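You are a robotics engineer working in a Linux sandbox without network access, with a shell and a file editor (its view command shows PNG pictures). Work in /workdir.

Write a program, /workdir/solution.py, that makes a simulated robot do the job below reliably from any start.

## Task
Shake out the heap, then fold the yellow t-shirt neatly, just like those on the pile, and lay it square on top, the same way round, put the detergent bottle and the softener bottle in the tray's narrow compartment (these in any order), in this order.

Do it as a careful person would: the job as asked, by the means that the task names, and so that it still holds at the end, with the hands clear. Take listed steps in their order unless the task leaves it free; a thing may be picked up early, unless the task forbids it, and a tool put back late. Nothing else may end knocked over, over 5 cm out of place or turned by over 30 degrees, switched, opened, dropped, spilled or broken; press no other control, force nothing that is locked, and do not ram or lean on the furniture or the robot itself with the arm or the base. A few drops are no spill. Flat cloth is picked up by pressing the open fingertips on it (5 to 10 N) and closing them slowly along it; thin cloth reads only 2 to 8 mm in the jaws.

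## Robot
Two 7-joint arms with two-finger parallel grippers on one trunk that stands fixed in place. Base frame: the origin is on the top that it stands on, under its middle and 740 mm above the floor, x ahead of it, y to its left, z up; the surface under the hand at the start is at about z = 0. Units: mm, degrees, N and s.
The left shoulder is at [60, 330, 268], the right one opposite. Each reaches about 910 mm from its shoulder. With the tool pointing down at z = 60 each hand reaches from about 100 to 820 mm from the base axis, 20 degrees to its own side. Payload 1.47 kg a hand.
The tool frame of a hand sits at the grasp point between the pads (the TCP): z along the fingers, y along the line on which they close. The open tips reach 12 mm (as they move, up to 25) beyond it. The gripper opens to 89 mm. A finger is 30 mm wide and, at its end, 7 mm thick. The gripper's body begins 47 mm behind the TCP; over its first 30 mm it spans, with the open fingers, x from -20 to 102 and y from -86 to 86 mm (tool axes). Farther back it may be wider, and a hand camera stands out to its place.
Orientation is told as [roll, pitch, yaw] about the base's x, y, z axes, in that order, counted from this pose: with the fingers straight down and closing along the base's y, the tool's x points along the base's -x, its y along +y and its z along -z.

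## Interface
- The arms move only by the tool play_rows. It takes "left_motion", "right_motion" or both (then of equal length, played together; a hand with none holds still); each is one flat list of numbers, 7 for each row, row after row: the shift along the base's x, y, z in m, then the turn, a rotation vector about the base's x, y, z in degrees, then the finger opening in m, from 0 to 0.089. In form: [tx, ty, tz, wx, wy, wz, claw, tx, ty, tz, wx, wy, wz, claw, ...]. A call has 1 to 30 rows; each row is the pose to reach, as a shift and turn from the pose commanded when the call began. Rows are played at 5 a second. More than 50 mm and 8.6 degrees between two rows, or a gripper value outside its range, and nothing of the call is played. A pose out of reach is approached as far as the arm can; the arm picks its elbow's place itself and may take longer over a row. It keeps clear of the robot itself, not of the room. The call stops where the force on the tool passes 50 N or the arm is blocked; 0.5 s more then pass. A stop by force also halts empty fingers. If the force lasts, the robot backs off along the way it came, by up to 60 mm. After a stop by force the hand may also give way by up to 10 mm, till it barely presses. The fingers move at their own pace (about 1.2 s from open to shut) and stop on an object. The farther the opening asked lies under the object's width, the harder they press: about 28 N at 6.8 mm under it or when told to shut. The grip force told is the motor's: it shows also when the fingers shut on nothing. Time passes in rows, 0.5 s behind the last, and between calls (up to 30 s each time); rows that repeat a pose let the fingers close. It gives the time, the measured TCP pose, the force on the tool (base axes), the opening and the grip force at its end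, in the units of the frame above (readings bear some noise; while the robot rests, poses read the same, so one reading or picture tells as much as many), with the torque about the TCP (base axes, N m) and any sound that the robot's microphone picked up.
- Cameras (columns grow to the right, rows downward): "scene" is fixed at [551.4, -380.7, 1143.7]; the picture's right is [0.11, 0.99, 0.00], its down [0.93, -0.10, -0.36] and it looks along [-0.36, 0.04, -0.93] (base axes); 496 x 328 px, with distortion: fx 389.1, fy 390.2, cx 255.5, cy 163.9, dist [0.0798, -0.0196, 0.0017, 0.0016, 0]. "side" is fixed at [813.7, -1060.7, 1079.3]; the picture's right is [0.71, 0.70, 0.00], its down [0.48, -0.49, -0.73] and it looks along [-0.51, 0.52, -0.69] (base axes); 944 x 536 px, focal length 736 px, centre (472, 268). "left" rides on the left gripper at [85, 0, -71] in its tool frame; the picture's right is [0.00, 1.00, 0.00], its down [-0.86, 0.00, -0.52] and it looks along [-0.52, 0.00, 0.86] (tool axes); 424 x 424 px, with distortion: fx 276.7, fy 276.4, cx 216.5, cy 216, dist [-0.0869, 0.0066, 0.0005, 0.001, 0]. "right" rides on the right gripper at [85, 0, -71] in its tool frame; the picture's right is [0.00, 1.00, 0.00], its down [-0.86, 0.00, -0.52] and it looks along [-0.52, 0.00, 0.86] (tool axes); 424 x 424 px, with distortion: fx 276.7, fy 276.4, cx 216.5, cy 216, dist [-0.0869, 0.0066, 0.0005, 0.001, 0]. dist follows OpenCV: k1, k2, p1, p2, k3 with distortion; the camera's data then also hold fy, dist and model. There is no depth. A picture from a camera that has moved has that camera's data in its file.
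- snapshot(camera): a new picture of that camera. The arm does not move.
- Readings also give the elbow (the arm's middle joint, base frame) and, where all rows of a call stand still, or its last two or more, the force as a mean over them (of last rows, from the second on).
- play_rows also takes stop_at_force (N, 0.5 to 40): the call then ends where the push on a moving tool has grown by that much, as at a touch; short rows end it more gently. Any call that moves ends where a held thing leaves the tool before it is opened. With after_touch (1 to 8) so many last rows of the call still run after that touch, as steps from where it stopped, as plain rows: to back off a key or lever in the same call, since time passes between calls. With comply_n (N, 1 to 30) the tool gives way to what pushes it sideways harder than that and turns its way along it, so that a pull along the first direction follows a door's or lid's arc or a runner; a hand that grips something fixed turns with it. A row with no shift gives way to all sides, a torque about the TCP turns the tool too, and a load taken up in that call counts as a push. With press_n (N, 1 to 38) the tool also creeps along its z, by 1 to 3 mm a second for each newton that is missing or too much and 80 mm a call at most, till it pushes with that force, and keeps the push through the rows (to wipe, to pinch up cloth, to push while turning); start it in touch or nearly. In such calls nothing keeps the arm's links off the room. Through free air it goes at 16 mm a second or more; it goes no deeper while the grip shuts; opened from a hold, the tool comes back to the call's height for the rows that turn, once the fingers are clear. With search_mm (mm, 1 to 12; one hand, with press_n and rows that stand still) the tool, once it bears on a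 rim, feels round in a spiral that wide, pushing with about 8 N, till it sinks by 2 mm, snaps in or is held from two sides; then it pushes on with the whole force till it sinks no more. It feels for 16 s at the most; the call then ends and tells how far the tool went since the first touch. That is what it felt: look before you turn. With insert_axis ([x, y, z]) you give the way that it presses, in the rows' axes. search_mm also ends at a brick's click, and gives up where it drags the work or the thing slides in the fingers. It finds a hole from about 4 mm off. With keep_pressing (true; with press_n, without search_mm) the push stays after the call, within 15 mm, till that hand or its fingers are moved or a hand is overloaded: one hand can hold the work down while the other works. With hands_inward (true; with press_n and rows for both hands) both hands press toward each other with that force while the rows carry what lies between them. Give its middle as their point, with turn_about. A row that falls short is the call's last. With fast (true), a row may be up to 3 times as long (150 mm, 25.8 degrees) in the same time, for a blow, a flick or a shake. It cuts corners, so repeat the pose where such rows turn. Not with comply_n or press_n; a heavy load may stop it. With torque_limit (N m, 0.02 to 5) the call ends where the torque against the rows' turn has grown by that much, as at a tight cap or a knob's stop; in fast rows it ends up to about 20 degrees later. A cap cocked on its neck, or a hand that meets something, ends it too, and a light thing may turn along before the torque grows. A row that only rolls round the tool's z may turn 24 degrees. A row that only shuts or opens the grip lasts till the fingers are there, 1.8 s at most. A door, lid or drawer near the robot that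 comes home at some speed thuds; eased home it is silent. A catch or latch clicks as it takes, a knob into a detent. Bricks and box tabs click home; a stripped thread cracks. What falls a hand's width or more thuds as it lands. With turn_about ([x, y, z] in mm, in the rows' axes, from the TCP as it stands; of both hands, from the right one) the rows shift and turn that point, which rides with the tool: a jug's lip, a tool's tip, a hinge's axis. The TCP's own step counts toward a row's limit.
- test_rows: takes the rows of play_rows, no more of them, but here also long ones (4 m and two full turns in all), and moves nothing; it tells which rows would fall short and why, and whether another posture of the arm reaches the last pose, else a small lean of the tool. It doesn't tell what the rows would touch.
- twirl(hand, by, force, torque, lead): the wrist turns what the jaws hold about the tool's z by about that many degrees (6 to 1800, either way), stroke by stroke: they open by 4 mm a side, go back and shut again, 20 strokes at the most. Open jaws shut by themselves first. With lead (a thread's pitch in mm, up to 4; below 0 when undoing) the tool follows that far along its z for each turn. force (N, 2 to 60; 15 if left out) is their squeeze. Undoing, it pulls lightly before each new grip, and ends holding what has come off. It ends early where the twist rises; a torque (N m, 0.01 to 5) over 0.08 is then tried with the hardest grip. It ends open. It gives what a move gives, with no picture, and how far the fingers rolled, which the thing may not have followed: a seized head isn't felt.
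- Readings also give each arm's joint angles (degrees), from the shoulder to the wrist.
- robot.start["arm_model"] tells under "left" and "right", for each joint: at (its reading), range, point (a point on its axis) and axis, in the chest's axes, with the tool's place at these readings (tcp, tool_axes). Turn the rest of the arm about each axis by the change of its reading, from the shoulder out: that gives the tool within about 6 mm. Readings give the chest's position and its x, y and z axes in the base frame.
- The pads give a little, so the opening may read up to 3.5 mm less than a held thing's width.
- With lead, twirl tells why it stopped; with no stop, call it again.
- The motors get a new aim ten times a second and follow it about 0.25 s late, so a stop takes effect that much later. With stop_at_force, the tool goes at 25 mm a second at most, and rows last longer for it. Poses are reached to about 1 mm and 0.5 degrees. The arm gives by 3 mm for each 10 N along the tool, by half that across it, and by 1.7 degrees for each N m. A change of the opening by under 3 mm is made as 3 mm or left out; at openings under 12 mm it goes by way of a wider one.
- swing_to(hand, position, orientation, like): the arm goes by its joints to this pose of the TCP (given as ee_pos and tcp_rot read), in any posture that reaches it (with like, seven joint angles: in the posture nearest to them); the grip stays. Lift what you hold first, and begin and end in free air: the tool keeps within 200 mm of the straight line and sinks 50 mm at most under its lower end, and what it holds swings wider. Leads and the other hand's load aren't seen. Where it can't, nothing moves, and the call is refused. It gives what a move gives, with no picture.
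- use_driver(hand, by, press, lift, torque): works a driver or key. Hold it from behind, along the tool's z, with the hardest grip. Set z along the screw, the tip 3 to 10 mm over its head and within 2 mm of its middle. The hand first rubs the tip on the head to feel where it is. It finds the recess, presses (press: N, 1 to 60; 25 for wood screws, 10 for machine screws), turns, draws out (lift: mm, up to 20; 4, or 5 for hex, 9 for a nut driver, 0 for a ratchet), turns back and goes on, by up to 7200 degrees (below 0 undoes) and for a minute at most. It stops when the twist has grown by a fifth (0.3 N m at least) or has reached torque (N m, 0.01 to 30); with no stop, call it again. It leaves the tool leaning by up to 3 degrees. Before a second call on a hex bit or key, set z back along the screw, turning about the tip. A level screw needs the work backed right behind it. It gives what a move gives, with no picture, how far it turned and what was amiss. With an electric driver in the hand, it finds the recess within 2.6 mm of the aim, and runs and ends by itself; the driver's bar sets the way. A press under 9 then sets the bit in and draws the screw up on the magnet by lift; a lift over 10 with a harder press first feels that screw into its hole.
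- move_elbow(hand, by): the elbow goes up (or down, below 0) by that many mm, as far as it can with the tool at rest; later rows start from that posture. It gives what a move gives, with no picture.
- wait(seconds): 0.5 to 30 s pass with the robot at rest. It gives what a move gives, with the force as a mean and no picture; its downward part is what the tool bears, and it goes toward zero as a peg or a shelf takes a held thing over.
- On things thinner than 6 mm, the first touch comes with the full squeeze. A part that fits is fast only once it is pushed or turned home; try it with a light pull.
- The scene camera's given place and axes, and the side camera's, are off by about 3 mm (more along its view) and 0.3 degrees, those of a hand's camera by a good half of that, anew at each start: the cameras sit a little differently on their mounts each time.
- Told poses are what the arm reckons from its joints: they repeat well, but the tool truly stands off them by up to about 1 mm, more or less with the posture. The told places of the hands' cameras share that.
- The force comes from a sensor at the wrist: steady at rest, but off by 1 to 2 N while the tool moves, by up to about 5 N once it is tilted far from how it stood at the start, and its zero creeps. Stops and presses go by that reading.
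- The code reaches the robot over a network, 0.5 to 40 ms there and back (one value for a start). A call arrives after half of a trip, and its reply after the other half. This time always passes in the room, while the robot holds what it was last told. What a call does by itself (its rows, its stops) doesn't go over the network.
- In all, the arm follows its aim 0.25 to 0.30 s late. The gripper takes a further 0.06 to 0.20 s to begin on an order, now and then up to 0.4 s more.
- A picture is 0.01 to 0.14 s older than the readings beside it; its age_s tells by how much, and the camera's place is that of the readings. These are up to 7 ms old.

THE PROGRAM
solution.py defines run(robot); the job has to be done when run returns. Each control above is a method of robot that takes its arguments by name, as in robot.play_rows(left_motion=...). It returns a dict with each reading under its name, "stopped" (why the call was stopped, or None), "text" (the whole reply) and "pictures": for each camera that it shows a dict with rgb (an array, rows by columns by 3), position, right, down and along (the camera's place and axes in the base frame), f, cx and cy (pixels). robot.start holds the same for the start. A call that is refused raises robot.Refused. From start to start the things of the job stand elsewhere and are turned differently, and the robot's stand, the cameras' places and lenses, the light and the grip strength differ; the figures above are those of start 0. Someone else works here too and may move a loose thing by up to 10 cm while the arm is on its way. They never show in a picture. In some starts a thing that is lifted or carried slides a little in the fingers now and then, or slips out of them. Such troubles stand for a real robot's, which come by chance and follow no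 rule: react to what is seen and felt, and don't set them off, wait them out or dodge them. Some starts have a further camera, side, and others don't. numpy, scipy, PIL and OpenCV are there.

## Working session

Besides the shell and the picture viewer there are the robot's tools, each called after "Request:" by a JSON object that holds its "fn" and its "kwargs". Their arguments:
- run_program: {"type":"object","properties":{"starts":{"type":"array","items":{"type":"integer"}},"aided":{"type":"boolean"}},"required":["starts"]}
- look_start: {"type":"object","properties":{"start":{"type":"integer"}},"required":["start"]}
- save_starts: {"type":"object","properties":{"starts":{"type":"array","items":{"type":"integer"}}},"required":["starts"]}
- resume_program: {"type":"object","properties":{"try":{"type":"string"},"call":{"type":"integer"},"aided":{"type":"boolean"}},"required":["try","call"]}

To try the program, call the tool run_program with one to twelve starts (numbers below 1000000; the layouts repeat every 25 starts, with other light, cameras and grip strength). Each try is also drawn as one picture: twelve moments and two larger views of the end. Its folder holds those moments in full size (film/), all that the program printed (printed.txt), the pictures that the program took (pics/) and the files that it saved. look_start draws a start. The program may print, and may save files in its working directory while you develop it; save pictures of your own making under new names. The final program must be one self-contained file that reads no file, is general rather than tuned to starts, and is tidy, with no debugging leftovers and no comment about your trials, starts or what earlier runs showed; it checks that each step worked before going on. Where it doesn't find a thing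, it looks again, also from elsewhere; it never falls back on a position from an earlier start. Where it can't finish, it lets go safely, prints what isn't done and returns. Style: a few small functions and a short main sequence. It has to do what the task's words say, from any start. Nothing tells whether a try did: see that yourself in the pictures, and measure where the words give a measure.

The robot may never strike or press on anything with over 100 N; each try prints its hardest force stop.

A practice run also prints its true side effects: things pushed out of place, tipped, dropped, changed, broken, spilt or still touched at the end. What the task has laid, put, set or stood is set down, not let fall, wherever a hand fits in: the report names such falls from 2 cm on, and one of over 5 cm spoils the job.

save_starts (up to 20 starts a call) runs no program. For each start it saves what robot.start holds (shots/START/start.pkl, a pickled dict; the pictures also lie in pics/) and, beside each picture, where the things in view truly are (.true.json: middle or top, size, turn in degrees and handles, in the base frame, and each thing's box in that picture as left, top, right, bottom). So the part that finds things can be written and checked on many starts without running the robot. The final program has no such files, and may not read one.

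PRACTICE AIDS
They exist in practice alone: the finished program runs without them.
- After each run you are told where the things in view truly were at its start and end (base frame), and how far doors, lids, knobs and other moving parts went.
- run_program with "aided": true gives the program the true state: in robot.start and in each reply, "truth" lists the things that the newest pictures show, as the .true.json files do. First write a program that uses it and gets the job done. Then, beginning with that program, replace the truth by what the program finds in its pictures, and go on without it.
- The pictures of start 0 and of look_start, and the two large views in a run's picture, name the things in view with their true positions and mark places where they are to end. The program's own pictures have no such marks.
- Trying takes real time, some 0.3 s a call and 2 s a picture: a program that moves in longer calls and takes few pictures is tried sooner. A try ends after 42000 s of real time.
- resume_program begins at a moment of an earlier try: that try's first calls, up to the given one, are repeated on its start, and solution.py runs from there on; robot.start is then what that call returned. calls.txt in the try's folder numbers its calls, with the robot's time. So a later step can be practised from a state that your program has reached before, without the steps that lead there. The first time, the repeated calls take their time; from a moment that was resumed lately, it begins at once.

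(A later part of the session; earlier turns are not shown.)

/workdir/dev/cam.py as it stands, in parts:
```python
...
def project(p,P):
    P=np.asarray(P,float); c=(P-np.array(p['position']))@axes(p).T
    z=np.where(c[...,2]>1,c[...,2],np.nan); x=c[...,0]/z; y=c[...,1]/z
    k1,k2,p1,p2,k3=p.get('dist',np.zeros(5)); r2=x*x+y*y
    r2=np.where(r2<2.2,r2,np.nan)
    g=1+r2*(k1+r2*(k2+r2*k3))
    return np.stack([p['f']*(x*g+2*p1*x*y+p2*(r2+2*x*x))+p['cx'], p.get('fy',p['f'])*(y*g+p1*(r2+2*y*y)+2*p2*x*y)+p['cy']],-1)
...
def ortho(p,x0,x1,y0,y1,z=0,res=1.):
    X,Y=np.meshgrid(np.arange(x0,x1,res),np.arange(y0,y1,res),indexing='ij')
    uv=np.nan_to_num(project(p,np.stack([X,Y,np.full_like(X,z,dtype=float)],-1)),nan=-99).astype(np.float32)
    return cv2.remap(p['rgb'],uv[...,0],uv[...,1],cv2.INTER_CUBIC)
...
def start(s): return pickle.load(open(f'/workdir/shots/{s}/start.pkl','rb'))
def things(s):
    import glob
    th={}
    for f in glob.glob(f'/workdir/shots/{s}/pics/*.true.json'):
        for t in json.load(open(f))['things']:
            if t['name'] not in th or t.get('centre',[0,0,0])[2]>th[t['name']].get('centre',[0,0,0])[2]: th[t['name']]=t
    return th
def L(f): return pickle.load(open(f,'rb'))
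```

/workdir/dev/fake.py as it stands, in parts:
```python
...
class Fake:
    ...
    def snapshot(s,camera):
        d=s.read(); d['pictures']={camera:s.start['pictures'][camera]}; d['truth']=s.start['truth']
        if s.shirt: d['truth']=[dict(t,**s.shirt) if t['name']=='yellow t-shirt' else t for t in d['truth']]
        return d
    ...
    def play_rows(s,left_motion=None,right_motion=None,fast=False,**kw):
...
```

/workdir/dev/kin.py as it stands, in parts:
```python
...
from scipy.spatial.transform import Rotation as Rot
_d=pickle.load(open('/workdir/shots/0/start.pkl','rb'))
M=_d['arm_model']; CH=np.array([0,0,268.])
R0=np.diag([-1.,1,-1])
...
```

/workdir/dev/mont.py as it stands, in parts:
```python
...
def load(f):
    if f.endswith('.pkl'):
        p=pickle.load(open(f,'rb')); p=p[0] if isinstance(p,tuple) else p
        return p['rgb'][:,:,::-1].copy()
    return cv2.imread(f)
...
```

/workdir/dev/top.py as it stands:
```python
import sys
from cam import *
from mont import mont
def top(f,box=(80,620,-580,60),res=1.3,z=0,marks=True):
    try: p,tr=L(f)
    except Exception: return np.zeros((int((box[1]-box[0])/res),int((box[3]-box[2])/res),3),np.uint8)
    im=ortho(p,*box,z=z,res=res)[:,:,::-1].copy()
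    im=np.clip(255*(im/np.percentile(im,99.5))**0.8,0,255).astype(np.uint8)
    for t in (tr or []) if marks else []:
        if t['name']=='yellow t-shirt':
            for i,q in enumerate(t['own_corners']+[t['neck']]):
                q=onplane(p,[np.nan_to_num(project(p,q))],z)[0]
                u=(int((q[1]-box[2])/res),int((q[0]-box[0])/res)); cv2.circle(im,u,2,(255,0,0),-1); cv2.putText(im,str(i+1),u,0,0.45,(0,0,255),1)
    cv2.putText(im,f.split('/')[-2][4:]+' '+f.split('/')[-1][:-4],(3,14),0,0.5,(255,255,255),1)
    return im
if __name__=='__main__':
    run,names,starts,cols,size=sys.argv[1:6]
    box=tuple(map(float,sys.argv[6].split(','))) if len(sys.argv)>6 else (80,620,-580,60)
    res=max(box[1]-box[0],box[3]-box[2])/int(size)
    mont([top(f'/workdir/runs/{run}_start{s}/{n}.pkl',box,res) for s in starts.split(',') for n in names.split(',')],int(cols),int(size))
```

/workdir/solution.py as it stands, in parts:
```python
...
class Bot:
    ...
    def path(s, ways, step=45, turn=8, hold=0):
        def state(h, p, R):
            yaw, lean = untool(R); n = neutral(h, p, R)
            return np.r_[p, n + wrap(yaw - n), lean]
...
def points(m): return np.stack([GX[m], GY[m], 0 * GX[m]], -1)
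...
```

View /workdir/start0/pics/000_side.png

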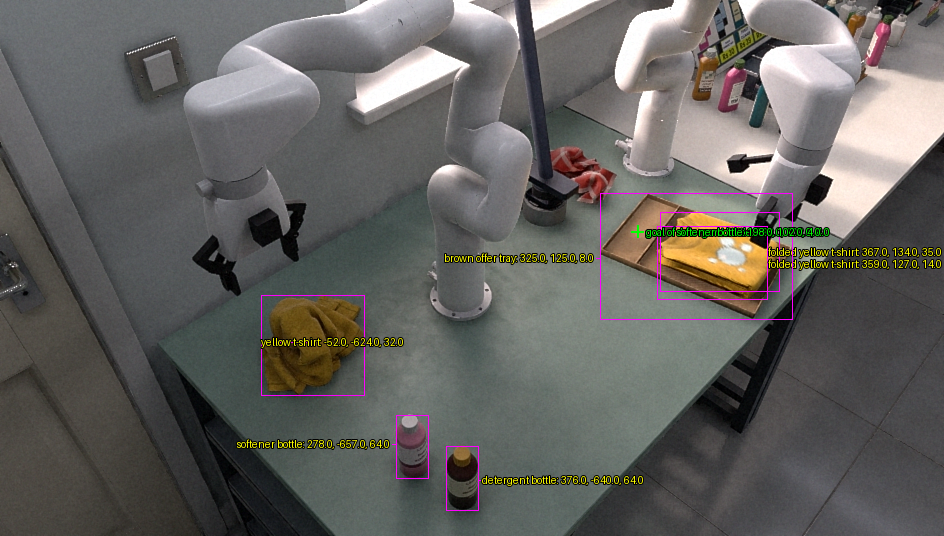

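```bash
cd /workdir/dev; python3 top.py 007 A,B 13,15,17,19,20,21 4 380 100,660,-560,0
```

```text
(no output)
```

View /workdir/dev/v.png

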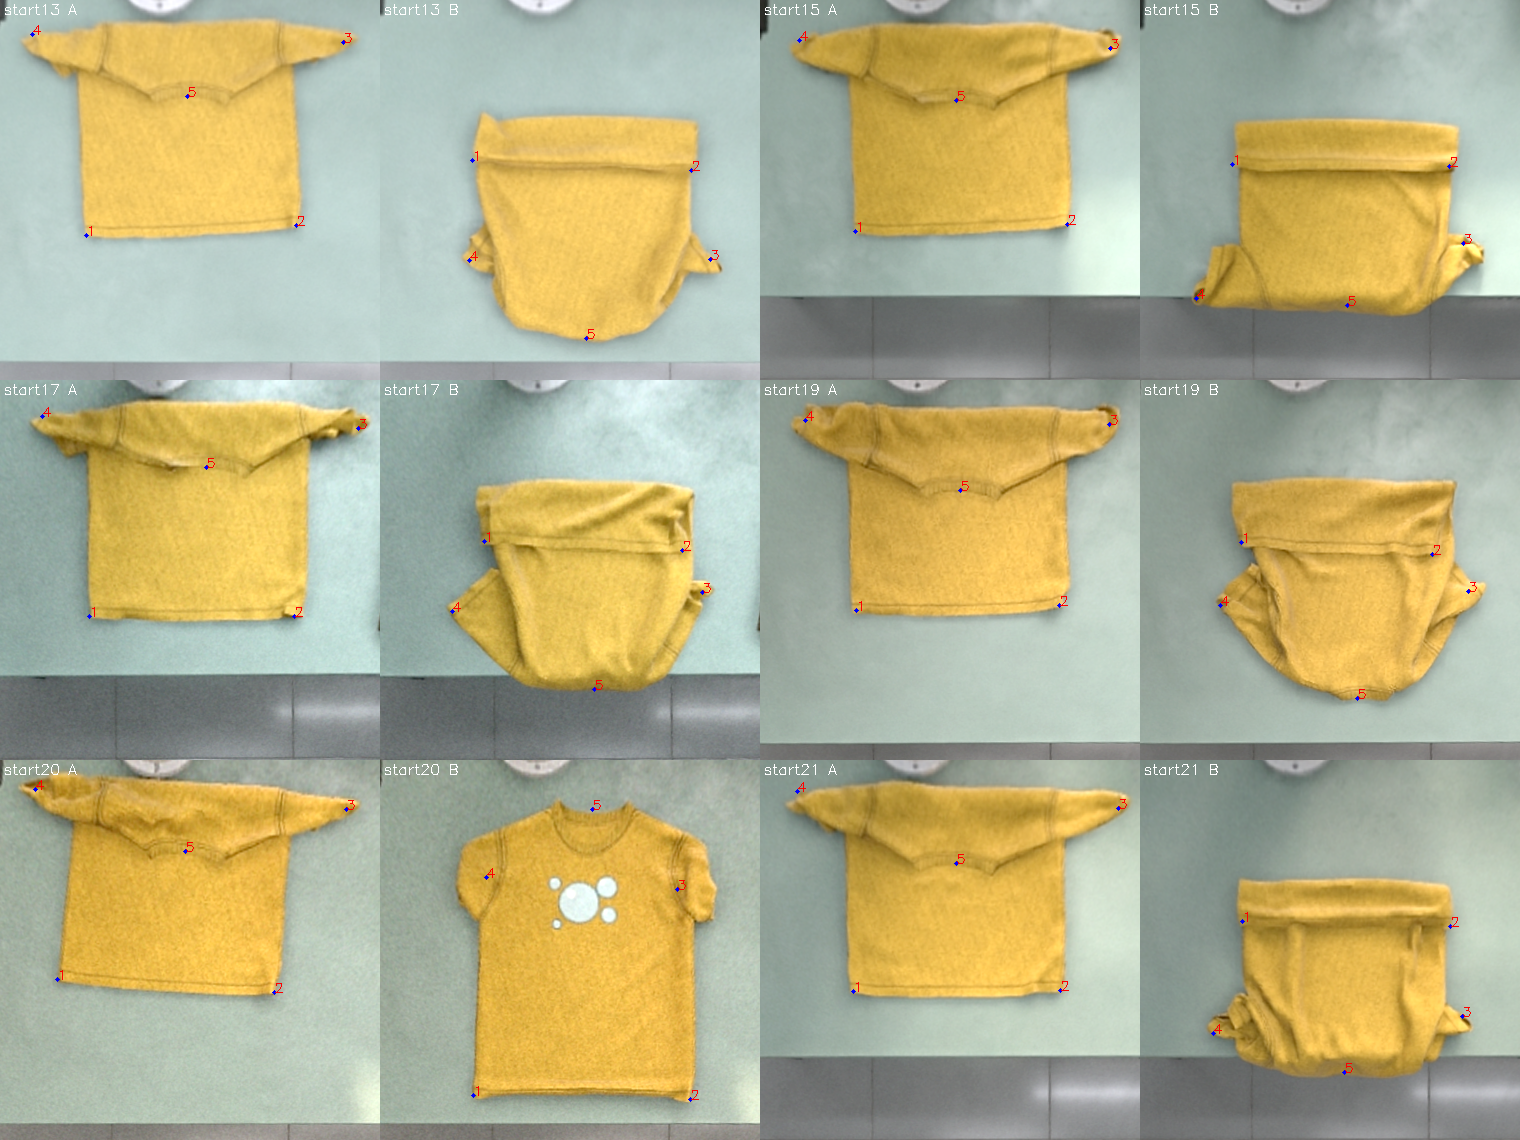

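```bash
cd /workdir/dev; python3 - <<'E'
import pickle,numpy as np,json,glob
d=pickle.load(open('/workdir/shots/0/start.pkl','rb'))
print(d['arm_model']['right']['range'], d['arm_model']['left']['range'])
from cam import *
for n,t in things(0).items(): print(t)
p,tr=L('/workdir/runs/007_start20/B.pkl')
for t in tr: 
    if t['name']=='yellow t-shirt': print(t)
im=ortho(p,140,640,-520,0,z=3,res=0.6)[:,:,::-1].copy()
for x in range(150,640,50): cv2.line(im,(0,int((x-140)/.6)),(12,int((x-140)/.6)),(0,0,255),1); cv2.putText(im,str(x),(14,int((x-140)/.6)+4),0,.4,(0,0,255))
for y in range(-500,0,50): cv2.line(im,(int((y+520)/.6),0),(int((y+520)/.6),12),(0,0,255),1); cv2.putText(im,str(y),(int((y+520)/.6)-15,24),0,.4,(0,0,255))
cv2.imwrite('v.png',im)
E
grep -h "pushed\|moved\|slip\|Someone" ../runs/00[67]_*/log.txt | sort | uniq -c | head; ls ../runs/007_start20
```

```text
[[-175.0, 175.0], [-116.0, 118.0], [-175.0, 175.0], [-3.0, 181.0], [-175.0, 175.0], [-95.0, 178.0], [-175.0, 175.0]] [[-175.0, 175.0], [-116.0, 118.0], [-175.0, 175.0], [-3.0, 181.0], [-175.0, 175.0], [-95.0, 178.0], [-175.0, 175.0]]
{'name': 'yellow t-shirt', 'centre': [-52.0, -624.0, 32.0], 'corners': [[26.0, -706.0, 4.0], [-56.0, -496.0, 8.0], [-130.0, -548.0, 2.0], [-19.0, -741.0, 3.0]], 'top_z': 111.0, 'own_corners': [[24.0, -647.0, 1.0], [-47.0, -629.0, 1.0], [-65.0, -514.0, 1.0], [-27.0, -715.0, 1.0]], 'lies_open': 0.21, 'neck': [-123.0, -573.0, 5.0], 'box': [261, 295, 364, 395]}
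{'name': 'detergent bottle', 'centre': [376.0, -640.0, 64.0], 'size': [48.0, 48.0, 127.0], 'yaw': 95.0, 'tilt': 0, 'foot_top_z': [0.0, 127.0], 'box': [446, 446, 478, 510]}
{'name': "tray's narrow compartment", 'top': [198.0, 102.0, 4.0], 'size': [230.0, 74.0], 'yaw': 100.0}
{'name': 'softener bottle', 'centre': [278.0, -657.0, 64.0], 'size': [48.0, 48.0, 127.0], 'yaw': 106.0, 'tilt': 0, 'foot_top_z': [0.0, 127.0], 'box': [396, 415, 428, 478]}
{'name': 'folded yellow t-shirt', 'centre': [367.0, 134.0, 35.0], 'size': [189.0, 229.0, 21.0], 'yaw': 101.0, 'tilt': 0, 'foot_top_z': [25.0, 46.0], 'box': [660, 212, 779, 291]}
{'name': 'brown offer tray', 'centre': [325.0, 125.0, 8.0], 'size': [240.0, 340.0, 16.0], 'yaw': 100.0, 'tilt': 0, 'foot_top_z': [0.0, 16.0], 'box': [600, 193, 792, 319]}
{'name': 'yellow t-shirt', 'centre': [372.0, -257.0, 5.0], 'corners': [[594.0, -421.0, 2.0], [600.0, -106.0, 12.0], [224.0, -91.0, 8.0], [222.0, -431.0, 7.0]], 'top_z': 30.0, 'own_corners': [[594.0, -421.0, 2.0], [600.0, -106.0, 12.0], [292.0, -122.0, 1.0], [274.0, -403.0, 2.0]], 'lies_open': 0.89, 'neck': [174.0, -247.0, 2.0]}
A.pkl
B.pkl
B_side.pkl
calls.txt
drag.pkl
film
film.png
hang.pkl
heap.pkl
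hem_side.pkl
log.txt
pics
pinched.pkl
printed.txt
solution.py
two_side.pkl
```

View /workdir/dev/v.png

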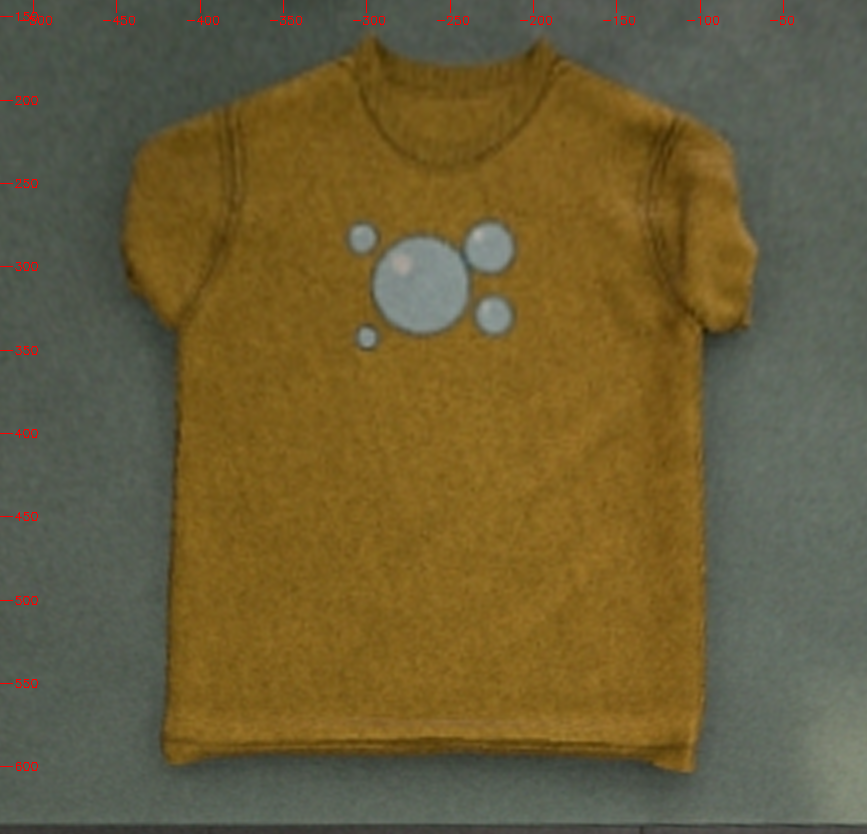

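```bash
cd /workdir/dev; cat > lib2.py <<'E'
import cv2
import numpy as np
from numpy.linalg import norm
from scipy import ndimage as ndi
from scipy.spatial.transform import Rotation as Rot

HANDS = ('left', 'right')
SHOULDER = {'left': np.array([60, 330, 268.0]), 'right': np.array([60, -330, 268.0])}
UP = np.array([0, 0, 1.0])
CAMERA = np.array([85, 0, -71.0])   # a hand's camera in its tool frame
FINGER = 25                         # nearly shut fingertips beyond the TCP
SLOW, BRISK, FAST = (45, 8), (70, 12), (100, 22)   # mm and degrees for each row


# ---------------------------------------------------------------- geometry

def vec(x, y, z=0):
    return np.array([x, y, z], float)


def flat(p):
    return vec(p[0], p[1])


def unit(v):
    return v / (norm(v) + 1e-9)


def heading(v):
    return np.degrees(np.arctan2(v[1], v[0]))


def toward(angle):
    return vec(np.cos(np.radians(angle)), np.sin(np.radians(angle)))


def wrap(angle):
    return (angle + 180) % 360 - 180


def tilt(lean):
    return Rot.from_rotvec([lean[1], -lean[0], 0], degrees=True)


def tool(yaw, lean):
    """Tool axes: the camera on the side `yaw`, the fingers leaning toward `lean` (degrees)."""
    return tilt(lean) * Rot.from_euler('xz', [180, yaw], degrees=True)


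def wrist(hand, tip, lean):
    return tip + tilt(lean).apply(UP) * (247 + FINGER) - SHOULDER[hand]


def comfortable(hand, tip, lean):
    """Whether the arm gets there without swinging its elbow back toward the wall."""
    axis, joint = tilt(lean).apply(UP), wrist(hand, tip, lean)
    out = unit(flat(joint))
    joint = joint - 76 * unit(out - (out @ axis) * axis)
    d = norm(joint)
    if not 185 < d < 628:
        return False
    rise = np.arctan2(joint[2], joint @ out) + np.arccos((298 ** 2 + d * d - 351 ** 2) / (596 * d))
    return 298 * np.cos(rise) > -60


def at(hand, tip, yaw=None, grip=None, lean=(0, 0, 0)):
    """A waypoint for the fingertips, leaning further where the reach needs it."""
    tip = np.array(tip, float)
    out = unit(flat(tip - SHOULDER[hand]))
    leans = [np.array(lean) + out * a for a in sorted(range(-56, 70, 2), key=abs)]
    lean = next((l for l in leans if comfortable(hand, tip, l)), leans[0])
    return tip, heading(out) if yaw is None else yaw, lean, grip


def jaws_along(hand, tip, direction):
    """The yaw nearest to the wrist's middle with which the jaws close along `direction`."""
    out = heading(tip - SHOULDER[hand])
    return out + (heading(direction) - out) % 180 - 90


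def looking(eye, direction, down):
    """The waypoint that puts a hand's camera at `eye`, looking so many degrees down."""
    yaw, lean = direction + 180, toward(direction) * (59 - down)
    return np.array(eye) + tool(yaw, lean).apply(vec(0, 0, FINGER) - CAMERA), yaw, lean, 89


# ---------------------------------------------------------------- arms

class Arms:
    """Moves the two hands through waypoints (fingertip, yaw, lean, opening)."""

    def __init__(self, robot):
        self.robot, self.state = robot, dict(robot.start)
        self.grip = {hand: 89 for hand in HANDS}

    def read(self, hand, name):
        return np.array(self.state[f'{hand}_{name}'], float)

    def axes(self, hand):
        return Rot.from_euler('xyz', self.read(hand, 'tcp_rot'), degrees=True) * tool(180, (0, 0))

    def pose(self, hand):
        axes = self.axes(hand)
        z = axes.apply(UP)
        lean = unit(flat(z)) * np.degrees(np.arccos(min(-z[2], 1)))
        yaw = heading((tilt(lean).inv() * axes).apply([1, 0, 0]))
        return self.read(hand, 'ee_pos') + FINGER * z, yaw, lean, self.grip[hand]

    def tip(self, hand):
        return self.pose(hand)[0]

    def yaw(self, hand):
        return self.pose(hand)[1]

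    def play(self, rows, **options):
        for first in range(0, max(map(len, rows.values())), 30):
            motion = {}
            for hand, poses in rows.items():
                start, back = self.read(hand, 'ee_pos'), self.axes(hand).inv()
                numbers = motion[hand + '_motion'] = []
                for tip, yaw, lean, grip in poses[first:first + 30]:
                    axes = tool(yaw, lean)
                    shift = tip - FINGER * axes.apply(UP) - start
                    numbers += [*map(float, shift / 1000), *map(float, (axes * back).as_rotvec(degrees=True)), float(grip) / 1000]
                    self.grip[hand] = grip
            reply = self.robot.play_rows(**motion, **options)
            self.state.update(reply)
            dbg_reply(self, reply)  # DBG
            if reply['stopped']:
                return reply['stopped']

    def between(self, hand, start, end, n):
        """n + 1 poses from start to end; the wrist never rolls through its joint's limit."""
        side = [heading(wrist(hand, p[0], p[2])) for p in (start, end)]
        roll = wrap(side[1] - side[0]) + wrap(end[1] - side[1]) - wrap(start[1] - side[0])
        return [(start[0] + t * (end[0] - start[0]), start[1] + t * roll, start[2] + t * (end[2] - start[2]), end[3])
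                for t in np.linspace(0, 1, n + 1)]

    def rows(self, ways, pace):
        def too_long(a, b):
            ra, rb = tool(*a[1:3]), tool(*b[1:3])
            step = b[0] - a[0] - FINGER * (rb.apply(UP) - ra.apply(UP))
            return norm(step) > pace[0] or np.degrees((rb * ra.inv()).magnitude()) > pace[1]

        rows = {hand: [self.pose(hand)] for hand in ways}
        for k in range(max(map(len, ways.values()))):
            ends = {hand: [old if new is None else new for old, new in zip(rows[hand][-1], way[min(k, len(way) - 1)])]
                    for hand, way in ways.items()}
            for n in range(1, 200):
                legs = {hand: self.between(hand, rows[hand][-1], ends[hand], n) for hand in ways}
                if not any(too_long(a, b) for leg in legs.values() for a, b in zip(leg, leg[1:])):
                    break
            for hand in ways:
                rows[hand] += legs[hand][1:]
        return {hand: poses[1:] for hand, poses in rows.items()}

    def move(self, pace, ways, **options):
        if pace[0] > 49:
            options['fast'] = True
        return self.play(self.rows(ways, pace), **options)

    def picture(self, camera, name=None):
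        reply = self.robot.snapshot(camera=camera)
        dbg_picture(self, reply, camera, name)  # DBG
        return reply['pictures'][camera]
E
cat > dbg.py <<'E'
import pickle, time
np.set_printoptions(precision=1, suppress=True, linewidth=200)
LOG = open('log.txt', 'w'); T0 = time.time(); NCALL = [0]
def log(*a): print(*[round(float(x), 2) if isinstance(x, (float, np.floating)) else x for x in a], file=LOG, flush=True)
def dbg_reply(arms, rep):
    NCALL[0] += 1
    if rep.get('stopped'): log('STOP', NCALL[0], rep['stopped']); show(arms, 'stop')
    for l in rep['text'].split('\n'):
        if not l.startswith(('left', 'right', 'time', 'chest', 'stops so far', 'hardest press', 'stopped')): log('TEXT', l)
def show(arms, tag=''):
    log('TIME', tag, arms.state['time'], round(time.time() - T0), 'call', NCALL[0])
    for h in HANDS:
        p = arms.pose(h)
        log('  ', h[0], p[0].round(), round(p[1]), p[2][:2].round(), 'F', arms.read(h, 'ft_force'), 'w', arms.read(h, 'grip_width'), 'q', arms.read(h, 'joint angles').round().astype(int))
def dbg_picture(arms, rep, camera, name):
    NCALL[0] += 1
    for t in rep.get('truth') or []:
        if t['name'] == 'yellow t-shirt':
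            log('TRUTH', name, np.array(t['own_corners'] + [t['neck']]).astype(int).tolist(), {k: v for k, v in t.items() if k not in ('name', 'corners', 'own_corners', 'neck', 'box', 'centre')})
    if name: pickle.dump((rep['pictures'][camera], rep.get('truth')), open(name + '.pkl', 'wb'))
def side(arms, name):
    if 'side' in arms.robot.start['pictures']: arms.picture('side', name)
def truth(robot, name):
    return max([t for t in robot.start['truth'] if t['name'] == name], key=lambda t: t.get('centre', [0, 0, 0])[2])
STARTS = {(-52,-624):0,(-12,-678):1,(-25,-558):2,(37,-564):3,(72,-638):4,(66,-649):5,(44,-648):6,(91,-563):7,(52,-559):8,(-62,-656):9,(-60,-575):10,(-34,-647):11,(67,-582):12,(64,-555):13,(50,-668):14,(-14,-550):15,(104,-542):16,(-13,-577):17,(-50,-646):18,(48,-555):19,(121,-663):20,(1,-673):21,(-52,-649):22,(39,-615):23,(145,-657):24}
def which(robot):
    c = truth(robot, 'yellow t-shirt')['centre']
    return STARTS[min(STARTS, key=lambda k: np.hypot(k[0] - c[0], k[1] - c[1]))]
E
cat > see2.py <<'E'


# ---------------------------------------------------------------- seeing

CELL = 2.0
GRID = np.stack(np.meshgrid(np.arange(-260, 720, CELL), np.arange(-860, 460, CELL), [0.0], indexing='ij'), -1)[:, :, 0]


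def project(picture, points):
    axes = np.array([picture['right'], picture['down'], picture['along']])
    c = (points - np.array(picture['position'])) @ axes.T
    depth = np.where(c[..., 2] > 1, c[..., 2], np.nan)
    x, y = c[..., 0] / depth, c[..., 1] / depth
    k1, k2, p1, p2, k3 = picture.get('dist', np.zeros(5))
    r2 = np.where(x * x + y * y < 2.2, x * x + y * y, np.nan)
    gain = 1 + r2 * (k1 + r2 * (k2 + r2 * k3))
    u = picture['f'] * (x * gain + 2 * p1 * x * y + p2 * (r2 + 2 * x * x)) + picture['cx']
    v = picture.get('fy', picture['f']) * (y * gain + p1 * (r2 + 2 * y * y) + 2 * p2 * x * y) + picture['cy']
    return np.nan_to_num(np.stack([u, v], -1), nan=-99).astype(np.float32)


def from_above(picture, height=3):
    """The picture's colours on the grid, taken to lie at that height; black where unseen."""
    uv = project(picture, GRID + height * UP)
    rgb = cv2.remap(picture['rgb'], uv[..., 0], uv[..., 1], cv2.INTER_LINEAR)
    return cv2.GaussianBlur(rgb.astype(np.float32), (0, 0), 0.7)


def yellow(rgb):
    r, g, b = np.moveaxis(rgb, -1, 0)
    return (b + 2 < 0.29 * (r + g)) & (g > 0.58 * r) & (r > g)


def largest(mask):
    labels, count = ndi.label(ndi.binary_opening(mask))
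    return ndi.binary_fill_holes(labels == 1 + np.argmax(np.bincount(labels.ravel(), minlength=2)[1:]))


def extreme(points, direction):
    reach = points @ direction
    return points[reach > reach.max() - 2.5].mean(0)


def inward(points, tip, radius=20):
    return unit(points[norm(points - tip, axis=1) < radius].mean(0) - tip)


def match(mask, depth, angles, half):
    """Fits an edge pattern to the mask's outline and gives (score, origin, angle).

    depth(along, across) is how far a point lies inside the pattern, NaN where it has no say."""
    rows, cols = np.nonzero(mask)
    n = int(half / CELL)
    window = np.s_[max(rows.min() - 10, 0):rows.max() + 10, max(cols.min() - 10, 0):cols.max() + 10]
    image = np.pad(mask[window] * np.float32(2) - 1, n, constant_values=-1)
    x, y = np.mgrid[-n:n + 1, -n:n + 1] * CELL
    best = -1, None, None
    for angle in angles:
        c, s = toward(angle)[:2]
        d = np.nan_to_num(depth(c * x + s * y, c * y - s * x), nan=99)
        weight = np.where(abs(d) < 20, np.clip(d / 3, -1, 1), 0).astype(np.float32)
        score = cv2.matchTemplate(image, weight, cv2.TM_CCORR) / abs(weight).sum()
        i, j = np.unravel_index(score.argmax(), score.shape)
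        best = max(best, (score[i, j], GRID[window][i, j], angle), key=lambda fit: fit[0])
    return best


def hem_end(along, across, width=310):
    return np.where(along < 130, np.minimum(along, width / 2 - abs(across)), np.nan)


def collar_end(along, across):
    s = abs(across)
    return np.where(s < 135, along - np.interp(s, [0, 35, 48, 54, 62, 135], [16, 12, 0, 0, 12, 43]), np.nan)


def edges(points, direction, trim=0.15):
    """The median near and far edges of a cloth along `direction`."""
    along, lane = points @ direction, (points @ np.cross(UP, direction) // 6).astype(int)
    lanes = np.unique(lane)
    lanes = lanes[int(trim * len(lanes)):len(lanes) - int(trim * len(lanes))]
    return np.median(ndi.minimum(along, lane, lanes)), np.median(ndi.maximum(along, lane, lanes))
E
cat > e5.py <<'E'

PARK = at('left', vec(380, 190, 305), -20, 89)
OVERVIEW = (vec(482, -280, 465), 0, vec(4, 0), 89)
def shirt_in(picture, height=3):
    return largest(yellow(from_above(picture, height)) & (GRID[..., 1] < -12))
def overview(arms, name):
    arms.move(FAST, {'left': [PARK], 'right': [OVERVIEW]})
    return shirt_in(arms.picture('right', name))
def pinch(arms, grips, opening=30, drift={}, above=90):
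    """grips: hand -> (point, yaw[, lean])"""
    low = {h: at(h, g[0], g[1], opening, *g[2:]) for h, g in grips.items()}
    arms.move(FAST, {h: [at(h, g[0] + above * UP, g[1], opening, *g[2:])] for h, g in grips.items()})
    for h, (p, yaw, lean, w) in low.items():
        x, y = tool(yaw, lean).apply(np.eye(3)[:2])
        low[h] = (p + UP * (3 + 15 * abs(x[2]) + (opening / 2 + 7) * abs(y[2])), yaw, lean, w)
    arms.move(SLOW, {h: [p] for h, p in low.items()})
    steps = [(0, opening), (0.35, opening * 0.72), (0.7, 14), (1, 0), (1, 0)] if drift else [(0, opening), (0, 0)]
    arms.play({h: [(arms.tip(h) + t * drift.get(h, 0), *arms.pose(h)[1:3], w) for t, w in steps] for h in grips}, press_n=7)
    show(arms, 'pinched')
def let_go(arms, hands, away=vec(0, 0, 100)):
    arms.move(SLOW, {h: [(None, None, None, 30)] for h in hands})
    arms.move(BRISK, {h: [(arms.tip(h) + 35 * UP, None, None, None), at(h, arms.tip(h) + away, arms.yaw(h))] for h in hands})
class Pair:
    def __init__(s, arms, span=None, spread=0):
        s.arms = arms; d = flat(arms.tip('left') - arms.tip('right')); s.spread = spread
        s.span = span or norm(d); s.turn = heading(d); s.mid = (arms.tip('left') + arms.tip('right')) / 2
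        s.yaw = {h: arms.yaw(h) - s.turn for h in HANDS}
    def move(s, pace, mids, turn=None, lean=vec(0, 0)):
        ways = {h: [] for h in HANDS}
        turns = np.linspace(s.turn, s.turn if turn is None else s.turn + wrap(turn - s.turn), len(mids) + 1)[1:]
        for s.mid, s.turn in zip(mids, turns):
            for h, sign in zip(HANDS, (1, -1)):
                e = toward(s.turn) * sign
                ways[h].append(at(h, s.mid + e * s.span / 2, s.turn + s.yaw[h], 0, lean - e * s.spread))
        return s.arms.move(pace, ways)
    def stretch(s, limit=1.5, most=7, step=15):
        for i in range(most):
            f = (s.arms.read('right', 'ft_force') - s.arms.read('left', 'ft_force')) @ toward(s.turn) / 2
            log('span', s.span, f)
            if f > limit: break
            s.span += 2 * step if f < 0.6 else step
            s.move(SLOW, [s.mid])
def shake(arms, hands, by, times=2):
    P = {h: arms.pose(h) for h in hands}
    arms.play({h: [(P[h][0] - dz * UP, *P[h][1:]) for dz in (by, 0) * times] for h in hands}, fast=True)

def to_state_a(arms, c):
    arms.move(FAST, {'right': [looking(c + vec(60, -110, 350), 120, 70)], 'left': [at('left', vec(380, 120, 380), -30)]})
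    P = GRID[largest(yellow(from_above(arms.picture('right', 'heap'))) & (GRID[..., 1] < -12) & (GRID[..., 0] < 260))]
    t = extreme(P, toward(-65)); d = inward(P, t)
    pinch(arms, {'right': (t + d * 7, jaws_along('right', t, d))})
    arms.move(BRISK, {'right': [(t + vec(60, 0, 275), None, None, 0), at('right', vec(300, -580, 575), -30), at('right', vec(400, -330, 625), 0)]})
    shake(arms, ['right'], 90)
    arms.move(BRISK, {'right': [at('right', vec(*q), 20) for q in ([360, -90, 565], [360, -90, 475], [360, -260, 235], [360, -540, 65])], 'left': [at('left', vec(340, 220, 420), -50)]})
    arms.move(FAST, {'left': [looking(vec(350, -130, 420), 110, 100)]})
    P = GRID[shirt_in(arms.picture('left', 'drag'))]
    t = extreme(P, toward(90)); d = inward(P, t, 25)
    pinch(arms, {'left': (t + d * 16, jaws_along('left', t, d))}, 34)
    pair = Pair(arms, 440); pair.move(BRISK, [vec(430, -270, 395)], 90); pair.stretch(); pair.span -= 10
    pair.move(BRISK, [vec(x, -280, z) for x, z in [(510, 395), (510, 315), (400, 145), (215, 12)]]); show(arms, 'laid A')
    let_go(arms, HANDS, vec(60, 0, 110))

def to_state_b(arms, keeper, ridge):
    m = overview(arms, 'A')
    score, o, a = match(m, hem_end, range(150, 211, 2), 215); u, e = -toward(a), toward(a - 90)
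    P = GRID[m]; lo, hi = edges(P[(P - o) @ u > -100], e); o = o + e * ((lo + hi) / 2 - o @ e)
    log('hem', score, o, a, hi - lo)
    if score < 0.75: raise RuntimeError('no hem')
    if keeper == 'left':
        pinch(arms, {'left': (o + 94 * e - 18 * u, a), 'right': (o - 115 * e - 12 * u, a + 90)}, drift={'left': -12 * e, 'right': -8 * u})
        turn, start = 90, vec(290, -260)
    else:
        pinch(arms, {'left': (o + 115 * e - 12 * u, a - 90), 'right': (o - 94 * e - 18 * u, a + 180)}, drift={'right': 12 * e, 'left': -8 * u})
        turn, start = 70, vec(335, -205)
    pair = Pair(arms); u = toward(turn - 90)
    pair.move(BRISK, [vec(430, -260, 225), vec(420, -250, 495)], turn); shake(arms, HANDS, 70); show(arms, 'hem up')
    pair.move((60, 12), [start + u * s + UP * z for s, z in [(0, 465), (0, 395), (100, 225), (335, 18 if keeper == 'left' else 45)]]); show(arms, 'laid B')
    helper = 'right' if keeper == 'left' else 'left'
    let_go(arms, [helper], vec(-40, 0, 130))
    arms.move(FAST, {helper: [looking(vec(450, -270, 400), 180, 60) if helper == 'right' else looking(vec(340, -30, 400), -95, 62)]})
    m = shirt_in(arms.picture(helper, 'B')); side(arms, 'B_side')
    score, o, a = match(m, collar_end, range(turn - 110, turn - 69, 2), 160)
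    log('collar', score, o, a)
    if score < 0.5: raise RuntimeError('no collar')
    sign = 1 if keeper == 'left' else -1
    p = o + toward(a + 90) * 94 * sign + toward(a) * 44
    pinch(arms, {helper: (p, a)})

def hang_by_fold(arms, mid):
    pair = Pair(arms); pair.span = min(pair.span, 372)
    pair.move(BRISK, [flat(pair.mid) * 0.5 + mid * 0.5 + UP * 200, flat(pair.mid) * 0.3 + mid * 0.7 + UP * 390], pair.turn + 0.3 * wrap(90 - pair.turn))
    pair.move(BRISK, [mid + UP * 400] * 4, 90); pair.stretch(step=6); shake(arms, HANDS, 50); show(arms, 'side up'); side(arms, 'hang_side')
    return pair

def arc(hand, p, yaw, n, d, k, end=12, short=18, lean=vec(0, 0)):
    return [at(hand, flat(p) + n * (d - short / 2) * (1 - np.cos(f)) + UP * (k * d * np.sin(f) + end * f / np.pi + 3), yaw, 0, lean * f / np.pi) for f in np.linspace(0, np.pi, 7)[1:]]

def to_pile(arms, robot, hands, turn, pair=None):
    t = truth(robot, 'folded yellow t-shirt'); g = toward((t['yaw'] + 0) % 180 - 90); near = flat(t['centre']) - g * 114.5
    log('pile', t['centre'], t['yaw'])
    way = [(-5, 330), (-15, 235), (70, 160), (140, 95), (214, 68)]
    if pair:
        pair.spread = 8
        pair.move(SLOW, [flat(pair.mid) + UP * 150, flat(pair.mid) + UP * 330]); side(arms, 'carry_side')
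        top = near + g * 40 + UP * 330
        pair.move(BRISK, [pair.mid + (top - pair.mid) * f for f in (0.2, 0.4, 0.6, 0.8, 1)], heading(g) + 90, -g * 25)
        pair.move(SLOW, [near + g * s + UP * z for s, z in way], lean=-g * 30)
    else:
        p = flat(arms.tip('right')); yaw = heading(g) + 90
        arms.move(SLOW, {'right': [at('right', p + UP * 330, arms.yaw('right'))], 'left': [at('left', vec(330, 480, 330), 20)]}); side(arms, 'carry_side')
        arms.move(BRISK, {'right': [at('right', near + g * 40 + UP * 330, yaw)]})
        arms.move(SLOW, {'right': [at('right', near + g * s + UP * z, yaw, lean=-g * 30 * min(1, max(s, 0) / 140)) for s, z in way]})
    show(arms, 'on pile'); let_go(arms, hands, g * 30 + UP * 120)
    arms.move(FAST, {'left': [at('left', vec(330, 480, 330), 20, 89)], 'right': [looking(flat(t['centre']) + vec(40, -40, 380), 180 + 30, 80)]})
    arms.picture('right', 'end'); side(arms, 'end_side'); show(arms, 'end')

def strip_box(m, turn=90):
    P = GRID[m]; rect = cv2.minAreaRect(P[:, :2].astype(np.float32))
    turn = turn + (rect[2] - turn + 45) % 90 - 45
    a, n = toward(turn), toward(turn - 90); (a0, a1), (n0, n1) = edges(P, a, 0.3), edges(P, n)
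    log('box', turn, 'along', a0, a1, a1 - a0, 'across', n0, n1, n1 - n0, 'rect', rect[1])
    return turn, a, n, a0, a1, n0, n1

def classic(arms, robot, k):
    pair = hang_by_fold(arms, vec(440, -320)); turn = 94; u = toward(turn - 90); end = vec(505, -345)
    pair.move(BRISK, [end - u * 305 + UP * 370], turn)
    pair.move(SLOW, [end - u * s + UP * z for s, z in [(310, 285), (245, 195), (115, 80), (0, 12)]]); show(arms, 'laid C')
    F1 = pair.mid @ u
    let_go(arms, HANDS); m = overview(arms, 'C'); side(arms, 'C_side'); P = GRID[m]; a = toward(turn)
    a0, a1 = (P @ a).min(), edges(P[P @ u > F1 - 220], a)[1]
    n0, n1 = edges(P[P @ a > a1 - 200], u)
    log('C', a0, a1, n0, n1, n1 - n0, 'F1', F1)
    F2 = n1 - 189
    hem = extreme(P[P @ a > a1 - 60], unit(a - u)); pl = a * (a1 - 22) + u * (hem @ u + 9)
    Q = P[P @ a < a0 + 240]; cuff = extreme(Q, unit(-u - 0.35 * a)); pr = cuff + inward(P, cuff, 30) * 18
    while norm(flat(pr - SHOULDER['right'])) < 208: pr = pr + 3 * unit(u - 0.3 * a)
    log('fold2', pl, pr)
    pinch(arms, {'left': (pl, turn + 180), 'right': (pr, turn + 180)}, 26)
    h = [0.8, 1.3][(k // 4) % 2]
    arms.move((35, 8), {'left': arc('left', pl, turn + 180, u, F2 - pl @ u, h + 0.3, short=14), 'right': arc('right', pr, turn + 180, u, F2 - pr @ u, 0.8)}); show(arms, 'folded 2')
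    let_go(arms, HANDS, vec(20, 0, 110)); m = overview(arms, 'D'); side(arms, 'D_side')
    turn, a, n, a0, a1, n0, n1 = strip_box(m, turn); mid = a * (a1 - 9) + n * (n0 + n1) / 2; s = min(72, (n1 - n0) / 2 - 18)
    pinch(arms, {'left': (mid + n * s + 4 * UP, turn - 90), 'right': (mid - n * s + 4 * UP, turn + 72)}, 30)
    pair = Pair(arms); far = a0 + 225
    drag = far + 350 - (a1 - 9)
    pair.move(SLOW, [mid + a * 50 + UP * 90, mid + a * drag + UP * 150]); arms.picture('scene', 'dragged'); show(arms, 'dragged')
    home = mid + a * (far + 25 - (a1 - 9))
    pair.move(SLOW, [home + a * s + UP * z for s, z in [(260, 200), (170, 190), (80, 120), (0, 25)]]); show(arms, 'halved')
    let_go(arms, HANDS); m = overview(arms, 'E'); side(arms, 'E_side')
    turn, a, n, a0, a1, n0, n1 = strip_box(m, turn); mid = a * (a1 - 12) + n * (n0 + n1) / 2 + 10 * UP
    if (k // 2) % 2:
        pinch(arms, {'right': (mid, turn - 90)}, 44); to_pile(arms, robot, ['right'], turn)
    else:
        pinch(arms, {'left': (mid + n * 77, turn - 90, -n * 7), 'right': (mid - n * 77, turn - 90, n * 10)}, 44)
        to_pile(arms, robot, HANDS, turn, Pair(arms))

def ninja(arms, robot, k):
    pair = hang_by_fold(arms, vec(400, -290)); y = -275
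    pair.move(BRISK, [vec(300, y, 370)])
    pair.move(SLOW, [vec(x, y, z) for x, z in [(300, 300), (360, 215), (500, 120), (620, 100)]], lean=vec(0, -15)); show(arms, 'flap laid'); side(arms, 'C_side')
    way = [[(570, 170), (490, 180), (420, 100), (385, 45), (312, 16)], [(570, 170), (490, 185), (400, 150), (350, 80), (312, 16)]][(k // 2) % 2]
    pair.move(SLOW, [vec(x, y, z) for x, z in way], lean=vec(0, -15)); show(arms, 'folded')
    let_go(arms, HANDS, vec(30, 0, 110)); m = overview(arms, 'D'); side(arms, 'D_side')
    turn, a, n, a0, a1, n0, n1 = strip_box(m, 90); mid = a * (a1 - 222) + n * (n0 + n1) / 2 + 4 * UP; s = min(77, (n1 - n0) / 2 - 14)
    pinch(arms, {'left': (mid + n * s, turn - 90, -n * 4), 'right': (mid - n * s, turn - 90, n * 10)}, 36)
    to_pile(arms, robot, HANDS, turn, Pair(arms))

def run(robot):
    arms = Arms(robot); k = which(robot)
    try:
        to_state_a(arms, flat(truth(robot, 'yellow t-shirt')['centre']))
        to_state_b(arms, 'right' if k % 2 else 'left', 0)
        (ninja if k % 2 else classic)(arms, robot, k)
    except Exception:
        import traceback; log(traceback.format_exc())
E
cat lib2.py dbg.py see2.py e5.py > ../solution.py
mkdir -p /tmp/f; cd /tmp/f; python3 - <<'E'
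import sys,time; sys.path.insert(0,'/workdir/dev')
g={}; exec(open('/workdir/solution.py').read(),g); globals().update(g)
from cam import L
for s in range(12,24):
    try: p,tr=L(f'/workdir/runs/007_start{s}/A.pkl')
    except Exception: continue
    t=time.time(); m=shirt_in(p); r=match(m,hem_end,range(150,211,2),215); t=time.time()-t
    sh=[x for x in tr if x['name']=='yellow t-shirt'][0]
    print(s,r,np.mean(sh['own_corners'][:2],0),round(t,2))
p,tr=L('/workdir/runs/007_start20/B.pkl'); print(match(shirt_in(p),collar_end,range(-20,21,2),160))
E
```

```text
12 (np.float32(0.6242448), array([ 432., -310.,    0.]), 166) [ 230.  -143.5    9.5] 0.12
13 (np.float32(0.940615), array([ 444., -278.,    0.]), 182) [ 441.5 -279.     6.5] 0.08
14 (np.float32(0.6333142), array([ 262., -292.,    0.]), 156) [ 231.5 -199.5   12. ] 0.17
15 (np.float32(0.9471259), array([ 442., -262.,    0.]), 182) [ 437.  -264.5    7. ] 0.19
16 (np.float32(0.63681215), array([ 432., -338.,    0.]), 160) [ 249. -155.    6.] 0.11
17 (np.float32(0.92525375), array([ 452., -270.,    0.]), 180) [ 450. -278.    7.] 0.1
18 (np.float32(0.6459618), array([ 272., -260.,    0.]), 154) [ 241.  -172.5   12. ] 0.18
19 (np.float32(0.9114213), array([ 444., -268.,    0.]), 180) [ 437.5 -269.5    6. ] 0.19
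20 (np.float32(0.88530874), array([ 440., -314.,    0.]), 176) [ 434.5 -316.5    7.5] 0.09
21 (np.float32(0.9280456), array([ 448., -272.,    0.]), 180) [ 441.5 -270.5    6.5] 0.09
22 (np.float32(0.6151909), array([ 412., -310.,    0.]), 168) [ 256.  -152.5   10. ] 0.17
23 (np.float32(0.93558466), array([ 440., -274.,    0.]), 182) [ 435.5 -277.     4.5] 0.09
(np.float32(0.9745665), array([ 162., -246.,    0.]), -2)
```

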